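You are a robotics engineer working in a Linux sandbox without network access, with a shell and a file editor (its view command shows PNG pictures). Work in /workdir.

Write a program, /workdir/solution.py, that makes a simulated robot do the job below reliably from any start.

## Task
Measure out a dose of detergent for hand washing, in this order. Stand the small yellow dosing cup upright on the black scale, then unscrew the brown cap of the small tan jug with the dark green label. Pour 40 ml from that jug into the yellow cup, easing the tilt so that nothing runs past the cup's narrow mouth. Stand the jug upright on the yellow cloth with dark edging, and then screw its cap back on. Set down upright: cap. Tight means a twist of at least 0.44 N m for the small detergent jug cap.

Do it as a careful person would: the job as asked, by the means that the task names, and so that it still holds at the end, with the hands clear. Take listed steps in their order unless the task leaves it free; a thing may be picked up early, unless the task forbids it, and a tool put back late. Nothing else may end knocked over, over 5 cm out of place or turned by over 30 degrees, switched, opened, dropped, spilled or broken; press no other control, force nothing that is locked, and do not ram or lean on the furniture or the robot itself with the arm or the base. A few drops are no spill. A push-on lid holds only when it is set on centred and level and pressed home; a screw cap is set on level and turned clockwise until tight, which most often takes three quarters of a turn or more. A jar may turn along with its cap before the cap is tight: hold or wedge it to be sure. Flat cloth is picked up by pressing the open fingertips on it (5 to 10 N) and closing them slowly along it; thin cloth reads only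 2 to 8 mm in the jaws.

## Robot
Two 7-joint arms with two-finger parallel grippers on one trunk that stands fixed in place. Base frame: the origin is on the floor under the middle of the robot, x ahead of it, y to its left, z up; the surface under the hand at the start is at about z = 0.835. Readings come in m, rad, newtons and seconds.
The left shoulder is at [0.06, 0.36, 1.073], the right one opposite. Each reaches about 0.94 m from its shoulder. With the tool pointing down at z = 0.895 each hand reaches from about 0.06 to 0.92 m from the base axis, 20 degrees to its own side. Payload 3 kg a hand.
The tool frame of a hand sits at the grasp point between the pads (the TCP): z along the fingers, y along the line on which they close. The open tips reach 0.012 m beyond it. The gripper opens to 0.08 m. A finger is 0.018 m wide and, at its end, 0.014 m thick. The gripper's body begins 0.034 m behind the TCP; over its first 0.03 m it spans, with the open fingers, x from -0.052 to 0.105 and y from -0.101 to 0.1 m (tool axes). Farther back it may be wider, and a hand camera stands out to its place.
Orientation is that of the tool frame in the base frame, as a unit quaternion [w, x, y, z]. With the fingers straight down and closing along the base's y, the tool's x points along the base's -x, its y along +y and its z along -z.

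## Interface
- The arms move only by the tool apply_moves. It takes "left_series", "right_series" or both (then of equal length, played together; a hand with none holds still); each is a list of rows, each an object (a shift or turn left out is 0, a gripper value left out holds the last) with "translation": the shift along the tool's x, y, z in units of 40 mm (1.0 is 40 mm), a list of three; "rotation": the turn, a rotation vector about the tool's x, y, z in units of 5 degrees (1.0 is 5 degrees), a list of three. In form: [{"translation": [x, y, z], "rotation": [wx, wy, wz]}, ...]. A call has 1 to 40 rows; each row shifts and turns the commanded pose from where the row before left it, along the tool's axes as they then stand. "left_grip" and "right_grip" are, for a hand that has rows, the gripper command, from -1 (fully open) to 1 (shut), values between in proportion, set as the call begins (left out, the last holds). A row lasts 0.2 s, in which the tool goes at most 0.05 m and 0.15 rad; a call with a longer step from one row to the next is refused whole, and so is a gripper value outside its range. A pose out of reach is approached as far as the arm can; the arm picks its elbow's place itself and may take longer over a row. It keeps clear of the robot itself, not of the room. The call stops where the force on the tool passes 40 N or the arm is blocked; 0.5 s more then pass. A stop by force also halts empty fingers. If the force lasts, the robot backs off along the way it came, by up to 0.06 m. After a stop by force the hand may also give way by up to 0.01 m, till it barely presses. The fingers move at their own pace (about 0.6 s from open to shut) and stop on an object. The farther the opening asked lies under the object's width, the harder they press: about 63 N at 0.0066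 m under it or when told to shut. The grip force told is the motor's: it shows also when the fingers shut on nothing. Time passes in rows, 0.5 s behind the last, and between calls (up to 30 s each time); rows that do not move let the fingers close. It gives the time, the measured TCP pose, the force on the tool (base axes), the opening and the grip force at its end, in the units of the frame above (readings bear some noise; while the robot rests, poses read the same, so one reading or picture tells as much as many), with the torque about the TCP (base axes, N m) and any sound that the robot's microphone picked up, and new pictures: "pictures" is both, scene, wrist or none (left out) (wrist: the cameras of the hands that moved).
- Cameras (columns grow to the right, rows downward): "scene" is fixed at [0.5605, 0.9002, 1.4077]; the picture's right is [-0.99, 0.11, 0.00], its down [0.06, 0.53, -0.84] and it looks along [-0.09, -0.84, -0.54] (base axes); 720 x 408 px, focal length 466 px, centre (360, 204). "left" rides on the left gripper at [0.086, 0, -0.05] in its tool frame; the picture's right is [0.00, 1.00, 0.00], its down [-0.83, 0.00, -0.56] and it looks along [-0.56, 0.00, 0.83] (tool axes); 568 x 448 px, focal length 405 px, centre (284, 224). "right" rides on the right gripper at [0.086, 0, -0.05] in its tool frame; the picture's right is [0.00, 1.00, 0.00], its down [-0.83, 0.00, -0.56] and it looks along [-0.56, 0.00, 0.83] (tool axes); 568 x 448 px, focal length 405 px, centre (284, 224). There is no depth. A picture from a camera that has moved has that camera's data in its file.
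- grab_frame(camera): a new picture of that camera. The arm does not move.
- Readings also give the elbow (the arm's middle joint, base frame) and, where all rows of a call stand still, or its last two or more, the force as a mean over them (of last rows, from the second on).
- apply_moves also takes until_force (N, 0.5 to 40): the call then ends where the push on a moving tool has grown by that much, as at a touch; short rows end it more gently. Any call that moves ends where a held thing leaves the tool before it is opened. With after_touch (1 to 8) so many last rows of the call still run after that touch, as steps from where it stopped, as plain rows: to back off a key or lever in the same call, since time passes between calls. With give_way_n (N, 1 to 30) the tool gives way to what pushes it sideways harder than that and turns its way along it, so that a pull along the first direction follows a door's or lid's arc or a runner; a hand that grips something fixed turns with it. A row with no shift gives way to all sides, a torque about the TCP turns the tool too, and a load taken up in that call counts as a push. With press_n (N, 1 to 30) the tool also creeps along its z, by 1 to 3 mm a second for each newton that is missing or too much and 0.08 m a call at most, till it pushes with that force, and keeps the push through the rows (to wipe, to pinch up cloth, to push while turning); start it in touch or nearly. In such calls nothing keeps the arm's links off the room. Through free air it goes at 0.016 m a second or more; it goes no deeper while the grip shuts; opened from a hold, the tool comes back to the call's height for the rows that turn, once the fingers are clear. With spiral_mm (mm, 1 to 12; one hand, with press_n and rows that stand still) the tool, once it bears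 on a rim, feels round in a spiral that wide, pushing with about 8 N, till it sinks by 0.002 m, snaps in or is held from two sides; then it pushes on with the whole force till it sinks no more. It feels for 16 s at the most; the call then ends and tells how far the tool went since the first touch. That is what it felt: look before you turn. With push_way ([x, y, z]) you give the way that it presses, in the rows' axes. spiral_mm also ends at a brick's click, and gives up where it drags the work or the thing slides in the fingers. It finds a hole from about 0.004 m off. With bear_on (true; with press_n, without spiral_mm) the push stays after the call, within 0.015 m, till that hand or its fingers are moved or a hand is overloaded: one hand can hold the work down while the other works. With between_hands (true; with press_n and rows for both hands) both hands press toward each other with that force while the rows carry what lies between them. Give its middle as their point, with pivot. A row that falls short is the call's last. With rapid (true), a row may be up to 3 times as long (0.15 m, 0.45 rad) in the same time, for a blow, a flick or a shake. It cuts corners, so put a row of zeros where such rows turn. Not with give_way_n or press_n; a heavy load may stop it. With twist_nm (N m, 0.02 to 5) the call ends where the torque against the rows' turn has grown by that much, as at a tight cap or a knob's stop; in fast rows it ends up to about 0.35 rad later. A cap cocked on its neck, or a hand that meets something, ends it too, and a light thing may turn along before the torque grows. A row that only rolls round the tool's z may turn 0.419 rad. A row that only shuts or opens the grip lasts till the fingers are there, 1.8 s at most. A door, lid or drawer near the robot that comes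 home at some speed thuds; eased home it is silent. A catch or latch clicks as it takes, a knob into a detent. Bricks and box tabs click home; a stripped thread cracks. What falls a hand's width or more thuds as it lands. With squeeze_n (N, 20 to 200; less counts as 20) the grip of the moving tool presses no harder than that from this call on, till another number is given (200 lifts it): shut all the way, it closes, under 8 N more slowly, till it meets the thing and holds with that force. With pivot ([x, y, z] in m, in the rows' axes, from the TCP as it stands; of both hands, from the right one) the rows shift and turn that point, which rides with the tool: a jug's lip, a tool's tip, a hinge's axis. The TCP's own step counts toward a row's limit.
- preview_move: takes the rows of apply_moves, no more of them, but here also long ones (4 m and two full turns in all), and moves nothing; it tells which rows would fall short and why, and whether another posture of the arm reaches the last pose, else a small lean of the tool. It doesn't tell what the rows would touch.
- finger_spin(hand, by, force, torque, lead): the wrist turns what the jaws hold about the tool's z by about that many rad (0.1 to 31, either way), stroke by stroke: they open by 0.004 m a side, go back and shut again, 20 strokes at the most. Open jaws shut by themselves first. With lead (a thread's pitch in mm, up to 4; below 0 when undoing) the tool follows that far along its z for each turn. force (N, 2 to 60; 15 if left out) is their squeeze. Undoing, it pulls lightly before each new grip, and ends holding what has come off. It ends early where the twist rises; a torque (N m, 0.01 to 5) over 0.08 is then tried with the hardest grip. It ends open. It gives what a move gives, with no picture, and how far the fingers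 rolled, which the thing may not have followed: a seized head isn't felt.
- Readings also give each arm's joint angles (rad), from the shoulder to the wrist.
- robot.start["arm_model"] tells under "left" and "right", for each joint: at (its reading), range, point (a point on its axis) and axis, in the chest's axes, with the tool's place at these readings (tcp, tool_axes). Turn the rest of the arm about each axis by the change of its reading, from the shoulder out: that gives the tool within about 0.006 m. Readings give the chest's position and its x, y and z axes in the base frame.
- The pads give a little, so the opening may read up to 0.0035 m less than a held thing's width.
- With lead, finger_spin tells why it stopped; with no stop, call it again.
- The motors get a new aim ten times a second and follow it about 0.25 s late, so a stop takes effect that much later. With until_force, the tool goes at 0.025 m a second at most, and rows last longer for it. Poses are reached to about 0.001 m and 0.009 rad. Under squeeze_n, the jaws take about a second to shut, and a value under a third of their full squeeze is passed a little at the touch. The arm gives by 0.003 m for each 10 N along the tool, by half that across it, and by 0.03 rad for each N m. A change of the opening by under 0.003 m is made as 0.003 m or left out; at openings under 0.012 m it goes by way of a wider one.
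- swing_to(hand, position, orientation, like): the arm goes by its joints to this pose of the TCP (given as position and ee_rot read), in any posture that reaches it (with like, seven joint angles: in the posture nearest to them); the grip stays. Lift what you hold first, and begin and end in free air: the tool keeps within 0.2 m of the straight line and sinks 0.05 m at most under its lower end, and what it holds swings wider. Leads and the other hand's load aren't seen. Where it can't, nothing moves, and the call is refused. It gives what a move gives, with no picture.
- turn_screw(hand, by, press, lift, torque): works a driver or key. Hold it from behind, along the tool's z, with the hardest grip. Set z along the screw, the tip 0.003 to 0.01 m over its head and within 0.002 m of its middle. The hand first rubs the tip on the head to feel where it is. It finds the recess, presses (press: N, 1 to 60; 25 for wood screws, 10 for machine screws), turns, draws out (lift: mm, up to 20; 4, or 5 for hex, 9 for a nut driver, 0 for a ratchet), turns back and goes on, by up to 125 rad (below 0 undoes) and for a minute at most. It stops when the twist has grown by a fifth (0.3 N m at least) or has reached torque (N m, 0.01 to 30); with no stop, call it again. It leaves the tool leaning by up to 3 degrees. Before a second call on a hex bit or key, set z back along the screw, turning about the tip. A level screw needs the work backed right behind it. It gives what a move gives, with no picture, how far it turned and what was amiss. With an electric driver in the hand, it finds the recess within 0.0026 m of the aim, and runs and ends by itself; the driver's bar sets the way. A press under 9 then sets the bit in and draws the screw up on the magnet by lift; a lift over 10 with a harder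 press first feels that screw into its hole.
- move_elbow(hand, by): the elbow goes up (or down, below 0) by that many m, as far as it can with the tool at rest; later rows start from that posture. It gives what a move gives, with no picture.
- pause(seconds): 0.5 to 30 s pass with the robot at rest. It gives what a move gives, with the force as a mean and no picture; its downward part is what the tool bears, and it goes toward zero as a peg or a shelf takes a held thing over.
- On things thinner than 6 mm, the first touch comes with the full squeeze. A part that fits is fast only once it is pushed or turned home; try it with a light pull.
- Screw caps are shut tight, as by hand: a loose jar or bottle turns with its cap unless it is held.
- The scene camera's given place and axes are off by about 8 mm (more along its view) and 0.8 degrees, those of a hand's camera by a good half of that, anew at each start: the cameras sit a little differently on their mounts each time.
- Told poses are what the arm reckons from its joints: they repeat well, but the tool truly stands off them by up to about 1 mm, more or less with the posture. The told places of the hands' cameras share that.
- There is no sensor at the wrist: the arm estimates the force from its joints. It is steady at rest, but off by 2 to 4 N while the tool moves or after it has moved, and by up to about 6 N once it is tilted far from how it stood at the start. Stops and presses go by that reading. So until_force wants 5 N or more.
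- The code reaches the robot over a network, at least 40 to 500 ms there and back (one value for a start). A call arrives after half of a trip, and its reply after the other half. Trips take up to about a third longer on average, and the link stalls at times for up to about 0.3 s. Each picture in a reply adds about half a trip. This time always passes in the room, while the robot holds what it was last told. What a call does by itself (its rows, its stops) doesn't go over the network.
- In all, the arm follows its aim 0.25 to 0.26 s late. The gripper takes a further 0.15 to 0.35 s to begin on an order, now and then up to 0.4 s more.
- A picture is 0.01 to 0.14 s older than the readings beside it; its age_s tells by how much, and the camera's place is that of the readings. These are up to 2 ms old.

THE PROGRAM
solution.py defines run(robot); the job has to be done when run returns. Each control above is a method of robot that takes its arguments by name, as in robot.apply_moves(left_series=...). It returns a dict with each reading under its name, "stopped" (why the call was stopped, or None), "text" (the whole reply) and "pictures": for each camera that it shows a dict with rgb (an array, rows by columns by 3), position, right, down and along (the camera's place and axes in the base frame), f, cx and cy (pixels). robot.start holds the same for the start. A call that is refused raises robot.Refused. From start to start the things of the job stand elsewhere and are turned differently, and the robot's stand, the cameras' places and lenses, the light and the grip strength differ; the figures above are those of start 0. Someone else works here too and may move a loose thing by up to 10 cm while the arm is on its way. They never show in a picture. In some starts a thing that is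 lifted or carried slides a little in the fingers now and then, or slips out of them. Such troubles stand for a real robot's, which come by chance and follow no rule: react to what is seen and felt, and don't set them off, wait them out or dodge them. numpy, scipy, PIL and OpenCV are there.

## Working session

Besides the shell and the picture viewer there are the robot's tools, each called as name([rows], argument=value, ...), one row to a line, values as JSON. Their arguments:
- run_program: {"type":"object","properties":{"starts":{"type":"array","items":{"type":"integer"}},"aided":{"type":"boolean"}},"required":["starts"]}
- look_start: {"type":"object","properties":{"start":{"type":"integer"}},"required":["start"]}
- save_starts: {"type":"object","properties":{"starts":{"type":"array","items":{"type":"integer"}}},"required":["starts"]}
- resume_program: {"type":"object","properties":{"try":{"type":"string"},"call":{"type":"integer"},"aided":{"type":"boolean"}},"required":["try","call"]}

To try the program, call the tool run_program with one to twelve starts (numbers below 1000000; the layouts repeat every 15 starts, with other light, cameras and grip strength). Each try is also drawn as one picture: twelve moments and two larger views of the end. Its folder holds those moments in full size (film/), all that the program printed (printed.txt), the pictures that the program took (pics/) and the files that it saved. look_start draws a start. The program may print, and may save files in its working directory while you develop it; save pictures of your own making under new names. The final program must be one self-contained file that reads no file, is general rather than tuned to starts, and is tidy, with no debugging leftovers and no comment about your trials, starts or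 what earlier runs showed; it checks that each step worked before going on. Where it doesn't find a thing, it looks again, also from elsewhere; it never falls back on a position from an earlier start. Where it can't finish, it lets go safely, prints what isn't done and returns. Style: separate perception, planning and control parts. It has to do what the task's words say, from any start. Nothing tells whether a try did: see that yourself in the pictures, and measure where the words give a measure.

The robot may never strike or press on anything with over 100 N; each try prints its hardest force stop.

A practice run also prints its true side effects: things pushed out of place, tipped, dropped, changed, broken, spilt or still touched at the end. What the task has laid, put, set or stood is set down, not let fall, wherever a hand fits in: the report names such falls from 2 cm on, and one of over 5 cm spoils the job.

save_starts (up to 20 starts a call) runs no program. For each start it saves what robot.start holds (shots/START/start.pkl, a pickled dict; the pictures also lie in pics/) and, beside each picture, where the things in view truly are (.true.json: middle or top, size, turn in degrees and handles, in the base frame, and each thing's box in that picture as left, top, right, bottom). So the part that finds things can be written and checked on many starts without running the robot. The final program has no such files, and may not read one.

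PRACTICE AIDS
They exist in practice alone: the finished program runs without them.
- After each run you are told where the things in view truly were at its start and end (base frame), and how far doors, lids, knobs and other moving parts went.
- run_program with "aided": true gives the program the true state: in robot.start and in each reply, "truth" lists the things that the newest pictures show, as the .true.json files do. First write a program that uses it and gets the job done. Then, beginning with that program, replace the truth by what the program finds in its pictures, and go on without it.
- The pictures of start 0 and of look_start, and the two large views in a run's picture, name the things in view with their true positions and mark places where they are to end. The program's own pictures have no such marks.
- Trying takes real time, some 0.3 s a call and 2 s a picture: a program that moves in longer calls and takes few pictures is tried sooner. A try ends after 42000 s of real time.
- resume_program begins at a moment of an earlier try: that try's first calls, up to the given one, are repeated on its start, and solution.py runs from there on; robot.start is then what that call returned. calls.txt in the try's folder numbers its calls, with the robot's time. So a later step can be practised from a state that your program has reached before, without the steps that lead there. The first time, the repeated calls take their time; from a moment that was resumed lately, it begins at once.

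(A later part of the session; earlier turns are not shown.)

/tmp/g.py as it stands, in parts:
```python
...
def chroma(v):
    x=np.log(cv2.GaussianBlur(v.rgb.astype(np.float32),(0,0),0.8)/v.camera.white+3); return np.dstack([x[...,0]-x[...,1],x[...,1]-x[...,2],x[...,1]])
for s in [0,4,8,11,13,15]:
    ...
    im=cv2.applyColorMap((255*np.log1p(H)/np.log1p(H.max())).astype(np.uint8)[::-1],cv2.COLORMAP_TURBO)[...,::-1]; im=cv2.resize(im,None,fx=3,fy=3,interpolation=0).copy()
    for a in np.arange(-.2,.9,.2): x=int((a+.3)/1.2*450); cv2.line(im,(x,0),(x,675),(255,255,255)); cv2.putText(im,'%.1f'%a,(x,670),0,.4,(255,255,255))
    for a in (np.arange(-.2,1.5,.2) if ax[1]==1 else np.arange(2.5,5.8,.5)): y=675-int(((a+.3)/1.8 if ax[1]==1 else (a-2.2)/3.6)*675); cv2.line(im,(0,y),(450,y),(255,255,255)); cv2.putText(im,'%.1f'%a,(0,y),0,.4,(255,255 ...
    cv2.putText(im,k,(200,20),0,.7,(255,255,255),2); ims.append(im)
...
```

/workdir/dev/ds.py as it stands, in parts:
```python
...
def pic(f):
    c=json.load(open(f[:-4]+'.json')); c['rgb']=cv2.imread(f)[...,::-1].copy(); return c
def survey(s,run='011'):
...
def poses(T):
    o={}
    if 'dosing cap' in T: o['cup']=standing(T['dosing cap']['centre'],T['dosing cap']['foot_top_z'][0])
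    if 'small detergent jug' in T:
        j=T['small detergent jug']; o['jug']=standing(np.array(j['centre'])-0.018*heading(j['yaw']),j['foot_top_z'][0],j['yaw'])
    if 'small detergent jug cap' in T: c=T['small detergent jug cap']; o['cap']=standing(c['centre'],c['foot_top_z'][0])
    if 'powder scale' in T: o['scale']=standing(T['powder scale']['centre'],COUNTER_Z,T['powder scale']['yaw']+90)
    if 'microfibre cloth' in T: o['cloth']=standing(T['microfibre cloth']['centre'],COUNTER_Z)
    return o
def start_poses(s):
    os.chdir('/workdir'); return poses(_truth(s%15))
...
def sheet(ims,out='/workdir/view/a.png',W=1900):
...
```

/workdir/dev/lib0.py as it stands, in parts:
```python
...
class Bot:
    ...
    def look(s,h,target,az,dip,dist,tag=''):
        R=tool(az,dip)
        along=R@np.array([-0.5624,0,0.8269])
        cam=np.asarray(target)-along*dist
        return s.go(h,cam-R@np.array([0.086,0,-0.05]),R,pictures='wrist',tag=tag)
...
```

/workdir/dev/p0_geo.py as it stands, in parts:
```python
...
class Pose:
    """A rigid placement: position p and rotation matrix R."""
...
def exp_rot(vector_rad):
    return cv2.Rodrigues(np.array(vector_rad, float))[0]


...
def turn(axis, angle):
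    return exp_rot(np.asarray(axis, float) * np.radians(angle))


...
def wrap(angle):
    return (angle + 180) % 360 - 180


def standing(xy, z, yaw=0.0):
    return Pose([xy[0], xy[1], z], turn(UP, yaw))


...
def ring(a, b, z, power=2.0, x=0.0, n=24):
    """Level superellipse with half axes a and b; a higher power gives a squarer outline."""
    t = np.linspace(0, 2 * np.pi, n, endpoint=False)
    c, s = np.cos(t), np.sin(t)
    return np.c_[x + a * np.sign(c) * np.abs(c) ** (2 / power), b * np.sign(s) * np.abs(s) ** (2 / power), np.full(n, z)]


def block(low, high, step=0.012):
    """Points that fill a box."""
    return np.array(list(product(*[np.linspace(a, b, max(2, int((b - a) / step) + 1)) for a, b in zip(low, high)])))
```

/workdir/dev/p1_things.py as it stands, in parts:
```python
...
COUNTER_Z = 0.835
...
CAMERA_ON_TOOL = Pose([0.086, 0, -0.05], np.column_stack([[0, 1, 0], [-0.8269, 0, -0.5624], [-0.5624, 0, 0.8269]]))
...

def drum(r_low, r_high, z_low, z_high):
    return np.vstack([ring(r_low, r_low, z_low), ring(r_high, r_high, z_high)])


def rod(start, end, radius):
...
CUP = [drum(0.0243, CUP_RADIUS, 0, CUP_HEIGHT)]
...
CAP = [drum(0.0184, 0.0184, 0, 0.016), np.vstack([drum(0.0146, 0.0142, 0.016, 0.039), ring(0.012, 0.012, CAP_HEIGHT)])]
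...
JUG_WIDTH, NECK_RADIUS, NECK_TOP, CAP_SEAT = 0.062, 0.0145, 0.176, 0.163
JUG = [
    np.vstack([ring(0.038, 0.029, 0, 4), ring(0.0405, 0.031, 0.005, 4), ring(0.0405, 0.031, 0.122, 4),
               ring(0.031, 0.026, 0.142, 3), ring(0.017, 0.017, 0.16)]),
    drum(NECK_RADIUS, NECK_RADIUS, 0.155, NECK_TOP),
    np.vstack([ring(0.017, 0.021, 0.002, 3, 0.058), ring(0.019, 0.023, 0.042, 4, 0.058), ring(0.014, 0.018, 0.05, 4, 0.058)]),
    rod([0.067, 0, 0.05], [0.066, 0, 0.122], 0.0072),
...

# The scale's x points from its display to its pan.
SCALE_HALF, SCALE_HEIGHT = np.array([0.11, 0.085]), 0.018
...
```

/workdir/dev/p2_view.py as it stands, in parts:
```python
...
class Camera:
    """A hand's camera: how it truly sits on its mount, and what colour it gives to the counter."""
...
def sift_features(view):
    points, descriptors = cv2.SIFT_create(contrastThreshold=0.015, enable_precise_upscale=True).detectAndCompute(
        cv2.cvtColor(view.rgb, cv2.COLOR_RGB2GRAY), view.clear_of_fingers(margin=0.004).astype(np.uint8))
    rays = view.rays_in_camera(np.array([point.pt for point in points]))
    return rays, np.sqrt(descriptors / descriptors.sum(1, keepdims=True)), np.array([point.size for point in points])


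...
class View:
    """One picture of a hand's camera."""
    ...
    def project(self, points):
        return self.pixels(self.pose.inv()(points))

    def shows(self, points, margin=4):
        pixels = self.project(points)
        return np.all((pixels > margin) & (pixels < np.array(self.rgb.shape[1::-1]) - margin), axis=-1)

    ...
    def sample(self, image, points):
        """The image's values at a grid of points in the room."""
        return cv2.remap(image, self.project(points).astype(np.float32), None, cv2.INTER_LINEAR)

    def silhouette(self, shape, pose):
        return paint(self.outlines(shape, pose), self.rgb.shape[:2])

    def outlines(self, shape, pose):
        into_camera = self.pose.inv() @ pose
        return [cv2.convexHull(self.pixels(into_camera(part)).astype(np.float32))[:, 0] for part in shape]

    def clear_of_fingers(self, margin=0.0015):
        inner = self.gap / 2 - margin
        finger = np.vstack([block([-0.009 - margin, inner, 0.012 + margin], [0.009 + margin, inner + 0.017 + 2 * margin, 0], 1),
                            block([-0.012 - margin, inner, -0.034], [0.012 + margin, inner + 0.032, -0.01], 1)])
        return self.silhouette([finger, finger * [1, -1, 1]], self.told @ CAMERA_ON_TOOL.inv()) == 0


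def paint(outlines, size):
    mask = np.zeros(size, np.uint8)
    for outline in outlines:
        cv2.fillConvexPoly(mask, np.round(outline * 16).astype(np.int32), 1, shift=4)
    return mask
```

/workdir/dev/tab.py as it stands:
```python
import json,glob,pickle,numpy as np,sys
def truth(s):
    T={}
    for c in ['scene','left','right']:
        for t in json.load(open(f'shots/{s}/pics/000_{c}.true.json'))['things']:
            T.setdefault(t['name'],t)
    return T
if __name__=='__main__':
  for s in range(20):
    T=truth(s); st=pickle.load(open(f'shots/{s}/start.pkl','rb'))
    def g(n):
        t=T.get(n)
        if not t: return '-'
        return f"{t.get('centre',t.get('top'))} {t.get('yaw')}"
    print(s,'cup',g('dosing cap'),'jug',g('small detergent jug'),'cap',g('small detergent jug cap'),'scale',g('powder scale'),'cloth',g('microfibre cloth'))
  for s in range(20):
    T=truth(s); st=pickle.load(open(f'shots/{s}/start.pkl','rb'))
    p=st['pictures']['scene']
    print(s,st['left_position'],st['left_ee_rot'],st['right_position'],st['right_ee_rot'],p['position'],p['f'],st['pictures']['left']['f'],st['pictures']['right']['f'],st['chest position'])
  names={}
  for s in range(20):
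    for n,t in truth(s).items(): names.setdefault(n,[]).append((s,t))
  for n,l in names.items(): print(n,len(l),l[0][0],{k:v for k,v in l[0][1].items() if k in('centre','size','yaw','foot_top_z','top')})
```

View /workdir/view/a.png

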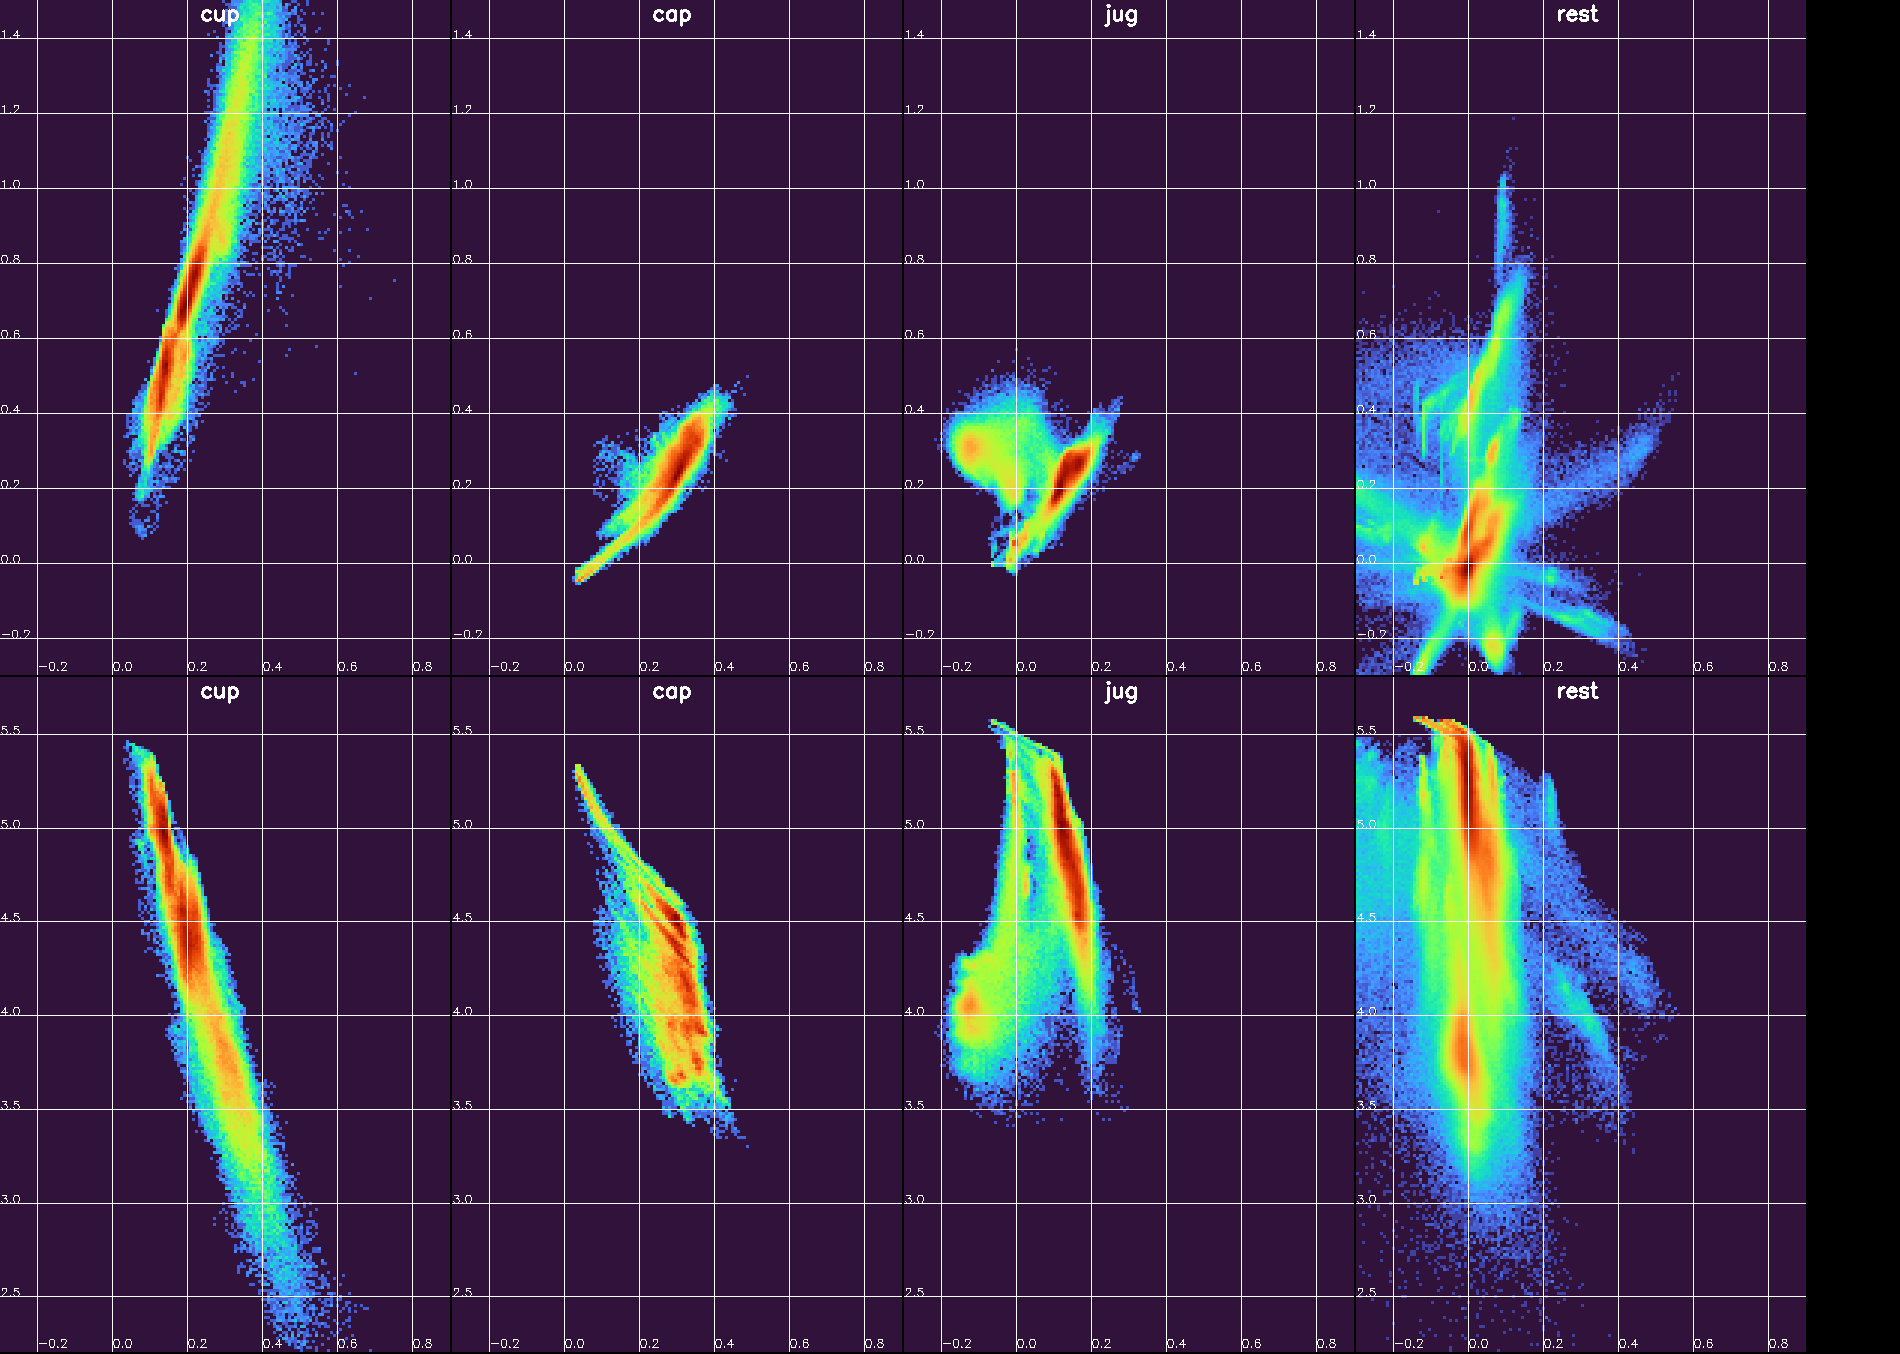

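```bash
cd /workdir; python3 - <<'E'
s=open('/tmp/g.py').read()
s=s.replace("x=np.log(cv2.GaussianBlur(v.rgb.astype(np.float32),(0,0),0.8)/v.camera.white+3); return np.dstack([x[...,0]-x[...,1],x[...,1]-x[...,2],x[...,1]])","x=np.sqrt(cv2.GaussianBlur(v.rgb.astype(np.float32),(0,0),0.8)/v.camera.white); return np.dstack([(x[...,0]-x[...,1])/2.5,(x[...,1]-x[...,2])/2.5,2.2+x[...,1]/5])")
s=s.replace("'%.1f'%a,(x,670)","'%.1f'%(a*2.5),(x,670)").replace("'%.1f'%a,(0,y)","'%.1f'%(a*2.5 if ax[1]==1 else (a-2.2)*5),(0,y)")
exec(s)
E
```

```text
(no output)
```

View /workdir/view/a.png

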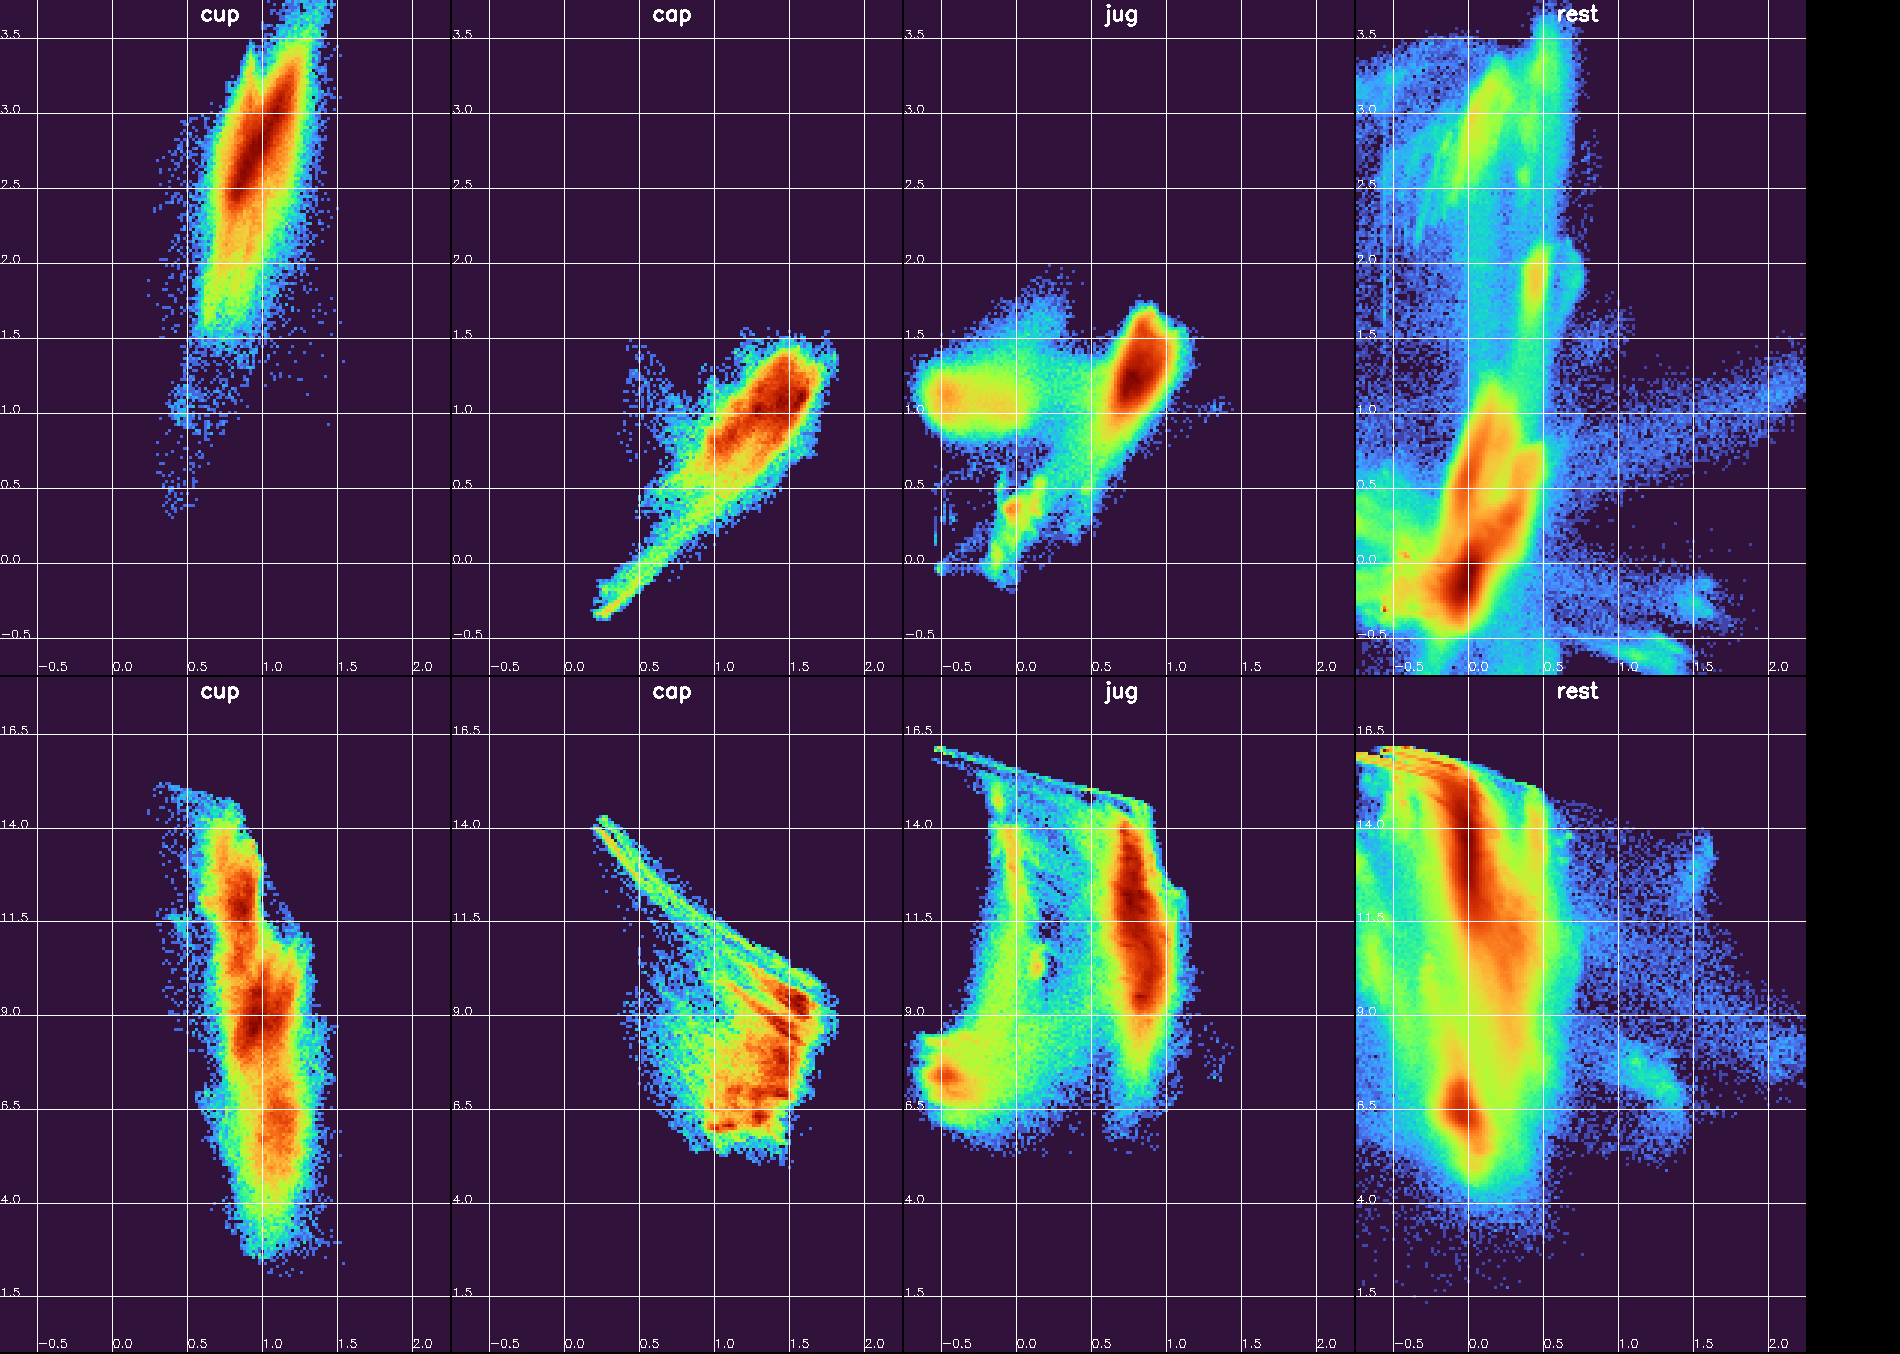

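```bash
cd /workdir; python3 - <<'E'
s=open('dev/p1_things.py').read()
s=s[:s.index("# The scale's x points")]+'''# The scale's origin lies under the middle of its display, and its x points to its pan.
SCALE_MIDDLE, SCALE_HALF, SCALE_HEIGHT = 0.085, np.array([0.11, 0.085]), 0.018
PAN_AT = np.array([0.103, 0, SCALE_HEIGHT])
DISPLAY_HALF = np.array([0.01275, 0.03075])
DISPLAY = [block([*-DISPLAY_HALF, SCALE_HEIGHT], [*DISPLAY_HALF, SCALE_HEIGHT], 1)]
SCALE = [np.vstack([ring(*SCALE_HALF, z, 12, SCALE_MIDDLE, n=40) for z in (0.003, SCALE_HEIGHT)])]

# How a thing looks: its shapes by colour, the foremost first.
CUP_LOOK = {"cup": CUP}
CAP_LOOK = {"cap": CAP}
OPEN_JUG_LOOK = {"jug": JUG}
SHUT_JUG_LOOK = {"cap": [part + CAP_SEAT * UP for part in CAP], "jug": JUG}
SCALE_LOOK = {"display": DISPLAY, "black": SCALE}

# Colours as margins that must all be positive, from the roots of the white-balanced channels:
# r is red less green, y is green less blue and l is green.
COLOURS = {
    "cup": lambda r, y, l: [(r - 0.56) / 0.12, (y - 1.75) / 0.2],
    "cap": lambda r, y, l: [(r - 0.62) / 0.2, (r + 0.1 - y) / 0.15, (y - r + 1.0) / 0.2, (2.1 - r) / 0.15],
    "jug": lambda r, y, l: [(r - 0.52) / 0.12, (1.9 - y) / 0.2, (y - 0.6) / 0.2, (y - r) / 0.15],
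    "cloth": lambda r, y, l: [(0.42 - r) / 0.12, (r + 0.7) / 0.15, (y - 1.9) / 0.4],
    "display": lambda r, y, l: [(-0.2 - r) / 0.1, (r + 1.0) / 0.15, (0.9 - y) / 0.2, (l - 9) / 1.0],
    "black": lambda r, y, l: [(8.8 - l) / 1.0, (0.4 - np.abs(r)) / 0.1, (0.5 - np.abs(y)) / 0.15],
}
'''
open('dev/p1_things.py','w').write(s)
s=open('dev/p2_view.py').read()
s=s.replace('''    def silhouette(self, shape, pose):''','''    def likeness(self, colour):
        """Map from -1 (another colour) to 1 (this colour); 0 where the picture can't tell."""
        if colour not in self.maps:
            rgb = cv2.GaussianBlur(self.rgb.astype(np.float32), (0, 0), 0.9)
            red, green, blue = np.moveaxis(np.sqrt(rgb / self.camera.white.astype(np.float32)), 2, 0)
            like = np.clip(np.min(COLOURS[colour](red - green, green - blue, green), axis=0), -1, 1)
            like[(rgb[..., 0] > 252) & (green - blue > 0.6) & (colour != "cloth")] = 0
            like[rgb.min(2) > 240] = -1
            contours, _ = cv2.findContours((like > 0).astype(np.uint8), cv2.RETR_EXTERNAL, cv2.CHAIN_APPROX_SIMPLE)
            enclosed = cv2.drawContours(np.zeros(like.shape, np.uint8), contours, -1, 1, cv2.FILLED) > 0
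            like[enclosed] = np.maximum(like[enclosed], 0.2)
            self.maps[colour] = like * self.clear_of_fingers()
        return self.maps[colour]

    def silhouette(self, shape, pose):''')
open('dev/p2_view.py','w').write(s)
E
cat > dev/p3_find.py <<'E'


# ---------------------------------------------------------------------------- finding things

STANDS_ROUND = np.array([0.03, 0.03, 0, 0, 0, 0])  # how far a pose may be off: shifts, and turns in rad
STANDS_TURNED = np.array([0.03, 0.03, 0, 0, 0, 0.4])
STANDS_LEANING = np.array([0.03, 0.03, 0.002, 0.08, 0.08, 0.4])


def outline_points(view, look, pose):
    """Points along a thing's visible outline, in its own frame, with their outward normals in the picture."""
    into_camera, covers = view.pose.inv() @ pose, []
    for colour, shape in look.items():
        covers.append(view.outlines(shape, pose))
        for index, part in enumerate(shape):
            pixels = view.pixels(into_camera(part))
            hull = cv2.convexHull(pixels.astype(np.float32), returnPoints=False)[:, 0]
            hull = np.r_[hull, hull[0]]
            sides = np.diff(pixels[hull], axis=0)
            lengths = np.maximum(np.linalg.norm(sides, axis=1), 1e-6)
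            run = np.r_[0, np.cumsum(lengths)]
            marks = np.arange(0, run[-1], max(5, run[-1] / 150))
            points = np.column_stack([np.interp(marks, run, part[hull, k]) for k in range(3)])
            normals = (sides[:, ::-1] * [1, -1] / lengths[:, None])[np.searchsorted(run, marks, "right") - 1]
            others = sum(covers[:-1], []) + covers[-1][:index] + covers[-1][index + 1:]
            hidden = (paint(others, view.rgb.shape[:2]) > 0) | ~view.clear_of_fingers()
            outside = view.pixels(into_camera(points)) + 2 * normals
            seen = cv2.remap((~hidden).astype(np.uint8), outside[None].astype(np.float32), None, cv2.INTER_NEAREST)[0] > 0
            if seen.any():
                yield colour, points[seen], normals[seen]


def nearest_edges(likeness, pixels, normals, reach):
    """Along each normal, how far off the colour ends, and whether it does end there."""
    steps = np.arange(-reach - 4, reach + 4) + 0.5
    lines = (pixels[:, None] + steps[:, None] * normals[:, None]).astype(np.float32)
    total = np.cumsum(np.pad(cv2.remap(likeness, lines, None, cv2.INTER_LINEAR), ((0, 0), (1, 0))), axis=1)
    fall = (2 * total[:, 4:-4] - total[:, :-8] - total[:, 8:]) / 4
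    offsets = np.arange(-reach, reach + 1)
    best = np.argmax(fall - 0.4 * np.abs(offsets) / reach, axis=1)
    peak = fall[np.arange(len(best)), best]
    weights = np.maximum(fall - 0.6 * peak[:, None], 0) * (np.abs(offsets - offsets[best, None]) <= 2) + 1e-9
    return weights @ offsets / weights.sum(1), peak > 1.15


def fit(views, look, pose, spread, pivot=(0, 0, 0), reaches=(20, 12, 6, 4)):
    """Move a thing till its outline lies on the edges of its colours. Gives the pose and the share that does."""
    free, pivot = spread > 0, Pose(pivot)

    def moved(x):
        change = np.zeros(6)
        change[free] = x * spread[free]
        return pose @ pivot @ Pose(change[:3], exp_rot(change[3:])) @ pivot.inv()

    def misses(x):
        now = moved(x)
        return np.concatenate([x] + [np.sum(view.project(now(points)) * normals, axis=1) - goals for view, points, normals, goals in edges])

    x = np.zeros(free.sum())
    for reach in reaches:
        edges, count = [], 0
        for view in views:
            found = []
            for colour, points, normals in outline_points(view, look, moved(x)):
                pixels = view.project(moved(x)(points))
                offsets, sharp = nearest_edges(view.likeness(colour), pixels, normals, reach)
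                found.append((points[sharp], normals[sharp], (np.sum(pixels * normals, axis=1) + offsets)[sharp]))
                count += len(points)
            if found:
                edges.append((view, *map(np.concatenate, zip(*found))))
        if sum(len(edge[1]) for edge in edges) < 12:
            return pose, 0.0
        x = least_squares(misses, x, loss="cauchy", f_scale=reach / 3, max_nfev=12).x
    return moved(x), np.sum(np.abs(misses(x)[len(x):]) < 3) / max(count, 30)


def probe_score(views, look, places, yaws, within=1.0):
    """For each place and yaw, how well points inside the thing fall on its colours."""
    score = np.zeros((len(places), len(yaws)))
    for colour, shape in look.items():
        probes = np.vstack([part.mean(0) + share * (part - part.mean(0))[::step] for part in shape
                            for share, step in ((0.85, 1 + len(part) // 12), (0.45, 1 + len(part) // 7))])
        probes = probes[np.hypot(probes[:, 0], probes[:, 1]) < within]
        for k, yaw in enumerate(yaws):
            for view in views if len(probes) else []:
                score[:, k] += view.sample(view.likeness(colour), places[:, None] + probes @ turn(UP, yaw).T).mean(1)
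    return score


def find(views, look, z, spread, around, radius, least=0.5):
    """Pose of an upright thing that stands at the level z within a square about a place, or None."""
    steps = np.arange(-radius, radius + 1e-6, 0.006)
    places = np.array([[around[0] + a, around[1] + b, z] for a in steps for b in steps])
    score = probe_score(views, look, places, [0], within=0.024)[:, 0]
    yaws, starts = np.arange(0, 360, 10) if spread[5] else [0], []
    while len(starts) < 6 and score.max() > 0:
        distance = np.linalg.norm(places - places[score.argmax()], axis=1)
        near = places[distance < 0.02]
        turned = probe_score(views, look, near, yaws)
        for _ in range(2 if spread[5] else 1):
            i, k = np.unravel_index(turned.argmax(), turned.shape)
            starts.append((turned[i, k], standing(near[i], z, yaws[k])))
            turned[:, np.abs(wrap(np.array(yaws) - yaws[k])) < 45] = -np.inf
        score[distance < 0.03] = 0
    starts = sorted(starts, key=lambda start: -start[0])[:3]
    fits = [fit(views, look, pose, spread) for value, pose in starts if value > 0.5 * starts[0][0]]
    pose, share = max(fits, key=lambda result: result[1], default=(None, 0))
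    return pose if share >= least else None


def find_cloth(views, around, radius):
    """Middle and lie of the cloth's yellow face and the points that it covers, or None."""
    step, z = 0.003, COUNTER_Z + 0.01
    steps = np.arange(-radius, radius, step)
    grid = np.stack(np.meshgrid(around[0] + steps, around[1] + steps, [z], indexing="ij"), -1)[:, :, 0]
    yellow = np.max([view.sample(view.likeness("cloth"), grid) for view in views], axis=0) > 0.3
    black = np.max([view.sample(view.likeness("black"), grid) for view in views], axis=0) > 0
    count, labels = cv2.connectedComponents(cv2.morphologyEx(yellow.astype(np.uint8), cv2.MORPH_OPEN, np.ones((3, 3))))
    faces = sorted((labels == k for k in range(1, count)), key=np.sum, reverse=True)
    for face in faces:
        edging = (cv2.dilate(face.astype(np.uint8), np.ones((5, 5))) > 0) & ~face
        if face.sum() * step**2 > 0.005 and black[edging].mean() > 0.35:
            points = grid[face]
            long_way = np.linalg.eigh(np.cov(points[:, :2].T))[1][:, 1]
            return standing(points.mean(0), z, np.degrees(np.arctan2(long_way[1], long_way[0]))), points
    return None
E
python3 - <<'E'
s=open('/workdir/dev/p2_view.py').read()
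s=s.replace("""    def clear_of_fingers(self, margin=0.0015):
        inner = self.gap / 2 - margin
        finger = np.vstack([block([-0.009 - margin, inner, 0.012 + margin], [0.009 + margin, inner + 0.017 + 2 * margin, 0], 1),
                            block([-0.012 - margin, inner, -0.034], [0.012 + margin, inner + 0.032, -0.01], 1)])
        return self.silhouette([finger, finger * [1, -1, 1]], self.told @ CAMERA_ON_TOOL.inv()) == 0
""","""    def clear_of_fingers(self):
        finger = FINGER + [0, self.gap / 2, 0]
        return self.silhouette([finger, finger * [1, -1, 1]], self.told @ CAMERA_ON_TOOL.inv()) == 0
""").replace("view.clear_of_fingers(margin=0.004).astype(np.uint8))","cv2.erode(view.clear_of_fingers().astype(np.uint8), np.ones((61, 61))))")
open('/workdir/dev/p2_view.py','w').write(s)
s=open('/workdir/dev/p1_things.py').read()
s=s.replace("\n\n\ndef drum","\nFINGER = np.vstack([block([-0.01, -0.001, 0], [0.01, 0.018, 0.013], 1), block([-0.012, 0, -0.034], [0.012, 0.03, -0.012], 1)])\n\n\ndef drum")
open('/workdir/dev/p1_things.py','w').write(s)
s=open('/workdir/dev/ds.py').read()
s=s.replace("standing(T['powder scale']['centre'],COUNTER_Z,T['powder scale']['yaw']+90)","standing(T['powder scale']['centre'],COUNTER_Z,T['powder scale']['yaw']+90)@Pose([-0.085,0,0])")
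s+='''
def err(a,b,yaw=False):
    if a is None: return '   none   '
    d=(a.p-b.p)*1e3
    return '(%.1f %.1f%s)'%(d[0],d[1],' %.1fd'%wrap(a.yaw-b.yaw) if yaw else '')
'''
open('/workdir/dev/ds.py','w').write(s)
E
rm /tmp/cal_*; cat > /tmp/g.py <<'E'
exec(open('/workdir/dev/ds.py').read())
for s in [0,4,8,11,13,15]:
    S=survey(s);P=start_poses(s); A=S['left']+S['right']
    for name,look,sp in(('cup',CUP_LOOK,STANDS_ROUND),('jug',SHUT_JUG_LOOK,STANDS_TURNED),('scale',SCALE_LOOK,STANDS_TURNED)):
        t=time.time(); p=find(A,look,COUNTER_Z,sp,(.55,.3),.36); t=time.time()-t
        out=[]
        for v in A:
            q=find([v],look,COUNTER_Z,sp,P[name].p+[.03,-.04,0],.13)
            out.append('-' if q is None else err(q,P[name],sp[5])+'%.0f'%(100*fit([v],look,q,sp,reaches=(4,))[1]))
        print(s,name,err(p,P[name],sp[5]),p and '%.2f'%fit(A,look,p,sp)[1],'%.1fs'%t,' '.join(out))
    c=find_cloth(A,(.55,.2),.4); print('  cloth',c and (err(c[0],P['cloth'],1),len(c[1])*9e-6))
E
python3 /tmp/g.py
```

```text
0 cup (1.8 0.8) 0.93 0.4s (2.7 -0.9)100 (2.6 -0.3)100 (4.0 -0.7)89 (2.3 -0.8)88 (1.7 0.9)76 (2.9 2.1)98 - (2.9 2.2)100 (1.0 1.7)100 (2.5 3.8)100 (0.9 2.3)88
0 jug (0.6 0.5 -1.0d) 0.53 1.5s - - - (-33.2 -20.2 -64.0d)53 - - (0.4 0.6 -2.4d)64 (6.6 -0.7 2.0d)83 (1.0 0.4 -2.3d)73 (9.3 8.9 12.0d)63 (5.4 0.6 4.1d)83
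0 scale (0.7 0.1 0.0d) 0.69 0.7s (0.5 -0.1 0.1d)93 (0.7 0.3 -0.0d)78 (0.1 -0.0 0.1d)75 (0.7 1.9 -0.5d)91 (0.9 -0.4 -0.2d)66 (0.8 0.7 1.3d)54 - - - (0.8 -0.0 -0.6d)57 (1.4 0.4 -0.2d)61
  cloth ('(-8.0 13.8 -175.1d)', 0.014544)
4 cup (1.5 -1.5) 0.71 0.4s (2.4 -2.9)100 (3.5 -3.9)100 (3.0 -2.8)85 (1.1 -3.7)93 (1.2 -0.9)72 (2.8 0.5)100 - (3.4 4.2)80 (1.2 3.8)87 (2.5 5.9)71 (0.4 2.8)95
4 jug (0.0 0.7 2.1d) 0.57 1.2s - - (2.3 -4.8 0.1d)65 (0.7 -4.3 -0.9d)59 (1.0 -1.1 1.2d)75 (1.0 -0.3 -4.9d)73 - (0.5 0.8 0.1d)79 (-0.2 1.8 -0.8d)77 (1.1 2.3 -1.9d)67 (-1.2 0.9 -0.9d)87
4 scale (0.6 -1.7 0.0d) 0.70 0.7s - (1.2 -3.1 -0.0d)98 (0.4 -1.9 0.1d)82 - (0.3 2.8 -0.5d)63 (1.3 0.1 -0.4d)73 - - - (0.4 0.3 2.9d)72 (-1.6 8.5 -1.7d)50
  cloth ('(-8.8 12.5 -175.2d)', 0.01557)
8 cup (0.5 -0.9) 0.80 0.5s (0.4 -2.1)92 (0.6 -2.1)88 (0.6 -2.4)98 (0.4 -2.6)95 (0.9 -0.6)88 (0.1 -0.2)67 - (0.6 -0.1)78 (0.5 0.1)76 (2.9 2.1)95 (0.5 0.3)84
8 jug (0.2 -0.9 -1.0d) 0.67 1.4s - - - (-0.4 -2.1 -1.0d)70 (0.1 -0.7 0.7d)75 (-0.1 -0.9 -0.6d)57 (0.5 -0.2 1.2d)52 (0.7 -0.9 177.2d)82 (1.1 -0.2 -2.5d)71 (1.1 -1.1 -2.9d)69 (0.3 -0.8 -0.3d)77
8 scale (-0.6 -0.3 0.1d) 0.68 0.7s (-0.3 -0.5 0.0d)86 (-0.7 -0.4 0.1d)78 (-0.6 -0.6 0.1d)76 (-1.1 0.5 -0.0d)100 (-0.6 0.7 1.3d)76 (-0.1 1.2 1.6d)68 - - - (0.3 3.9 0.7d)61 (0.4 -0.9 -1.0d)64
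  cloth ('(-8.4 13.8 -174.8d)', 0.014364)
11 cup (-0.7 -0.5) 0.77 0.4s (0.1 -2.1)93 (-0.5 -1.4)90 (-0.3 -1.7)96 (-1.0 -0.8)89 (-0.5 1.5)100 (-1.0 1.3)79 - - (0.6 10.7)56 (1.0 3.2)98 (-0.2 1.2)80
11 jug (1.1 -0.8 -0.4d) 0.67 1.6s (33.7 -15.1 -134.8d)50 - - (-0.7 -3.4 0.1d)74 (10.5 6.2 70.4d)58 - (-1.1 0.6 1.2d)67 (7.4 -1.6 -3.4d)73 (4.1 -0.5 -0.7d)91 (6.1 0.5 -1.1d)67 (7.3 -36.4 -169.3d)44
11 scale (-1.5 -0.9 0.3d) 0.65 0.7s (-1.4 -1.2 0.4d)74 (-1.6 -1.1 0.3d)75 (-1.8 -1.4 0.2d)74 (-1.7 1.2 -0.2d)84 (-1.6 0.1 1.2d)71 (-1.7 0.0 2.1d)58 - - - (0.2 -0.9 2.4d)67 (0.9 -2.5 0.1d)59
  cloth ('(-10.0 10.8 -173.4d)', 0.015381)
13 cup (0.6 1.4) 0.87 0.5s - (0.7 0.1)100 (0.8 -0.4)100 (-0.1 0.1)89 (-0.0 2.0)100 (0.7 2.9)96 - (1.7 1.6)77 (0.4 2.3)90 (0.7 1.6)80 (-0.2 2.7)93
13 jug (0.5 1.3 0.1d) 0.78 1.1s - - (-4.3 -7.6 -85.7d)56 (0.1 0.1 -0.6d)84 (0.8 1.5 -0.7d)75 (85.0 -42.5 128.9d)53 - (0.5 1.0 0.0d)89 (0.1 1.5 0.2d)86 (1.0 1.4 0.1d)75 (0.1 1.8 -0.3d)76
13 scale (-0.8 1.6 0.3d) 0.69 0.7s (-1.5 1.4 0.1d)97 (-0.7 1.8 0.4d)79 (-1.0 1.2 0.2d)77 (-1.4 4.4 -0.4d)78 (-0.9 2.2 0.2d)74 (-0.9 2.3 1.9d)56 - - - (1.0 1.9 2.0d)70 (1.6 6.1 -0.1d)61
  cloth ('(-9.4 15.0 -173.7d)', 0.014328)
15 cup (1.6 1.0) 0.92 0.5s (2.5 0.6)100 (2.0 0.2)95 (3.3 -1.2)92 (1.6 0.5)88 (1.0 1.5)69 (2.2 1.8)98 - (3.2 1.8)94 (1.5 1.3)100 (1.3 2.0)100 (1.1 2.3)88
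15 jug (2.4 0.5 0.7d) 0.55 1.6s (-33.1 -11.3 -58.9d)51 - - (-22.5 -35.8 -61.1d)56 - - (1.7 0.3 -1.3d)69 (6.9 -0.5 2.3d)84 (1.1 0.5 -1.9d)76 (8.5 8.9 13.5d)59 (5.8 1.3 4.5d)84
15 scale (0.4 0.6 0.0d) 0.72 0.8s (0.1 0.7 -0.1d)95 (0.5 0.7 0.1d)79 (0.9 0.0 -0.0d)75 (0.1 2.6 -0.3d)88 (0.6 0.4 -0.0d)86 (0.3 0.9 -0.3d)62 - - - (0.2 -2.0 -1.5d)56 (2.1 -1.0 -0.2d)59
  cloth ('(-9.7 14.0 -175.0d)', 0.014283)
```

```bash
cd /workdir; cat > /tmp/g.py <<'E'
exec(open('/workdir/dev/ds.py').read())
cam=Camera(); cam.white=np.array([1.05,.98,.97]); P=start_poses(5); ims=[];D=[]
for f in sorted(glob.glob('runs/00[67]_start5/pics/*right.png')+glob.glob('runs/010_start5/pics/*right.png')+glob.glob('runs/008_start5/pics/149*right.png')):
    v=View(pic(f),cam,0.08)
    if not v.shows(P['scale'](DISPLAY[0])).all(): continue
    q=find([v],{'display':DISPLAY},COUNTER_Z,STANDS_TURNED,P['scale'].p,0.02)
    if q is None: print('none',f); continue
    if abs(wrap(q.yaw))>90: q=q@Pose(R=turn(UP,180))
    a=np.linspace(0.034,-0.034,204);b=np.linspace(0.016,-0.016,96)
    G=q(np.stack([b[:,None]+0*a,a+0*b[:,None],0*a+0*b[:,None]+SCALE_HEIGHT],-1))
    im=v.sample(v.rgb,G).copy(); cv2.putText(im,f[6:8]+f[-14:-10],(0,9),0,.35,(255,0,0)); ims.append(im)
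sheet(ims)
E
python3 /tmp/g.py
```

```text
none runs/007_start5/pics/073_right.png
none runs/007_start5/pics/090_right.png
none runs/007_start5/pics/093_right.png
none runs/007_start5/pics/096_right.png
none runs/007_start5/pics/112_right.png
none runs/007_start5/pics/115_right.png
none runs/007_start5/pics/130_right.png
none runs/007_start5/pics/132_right.png
none runs/007_start5/pics/140_right.png
```

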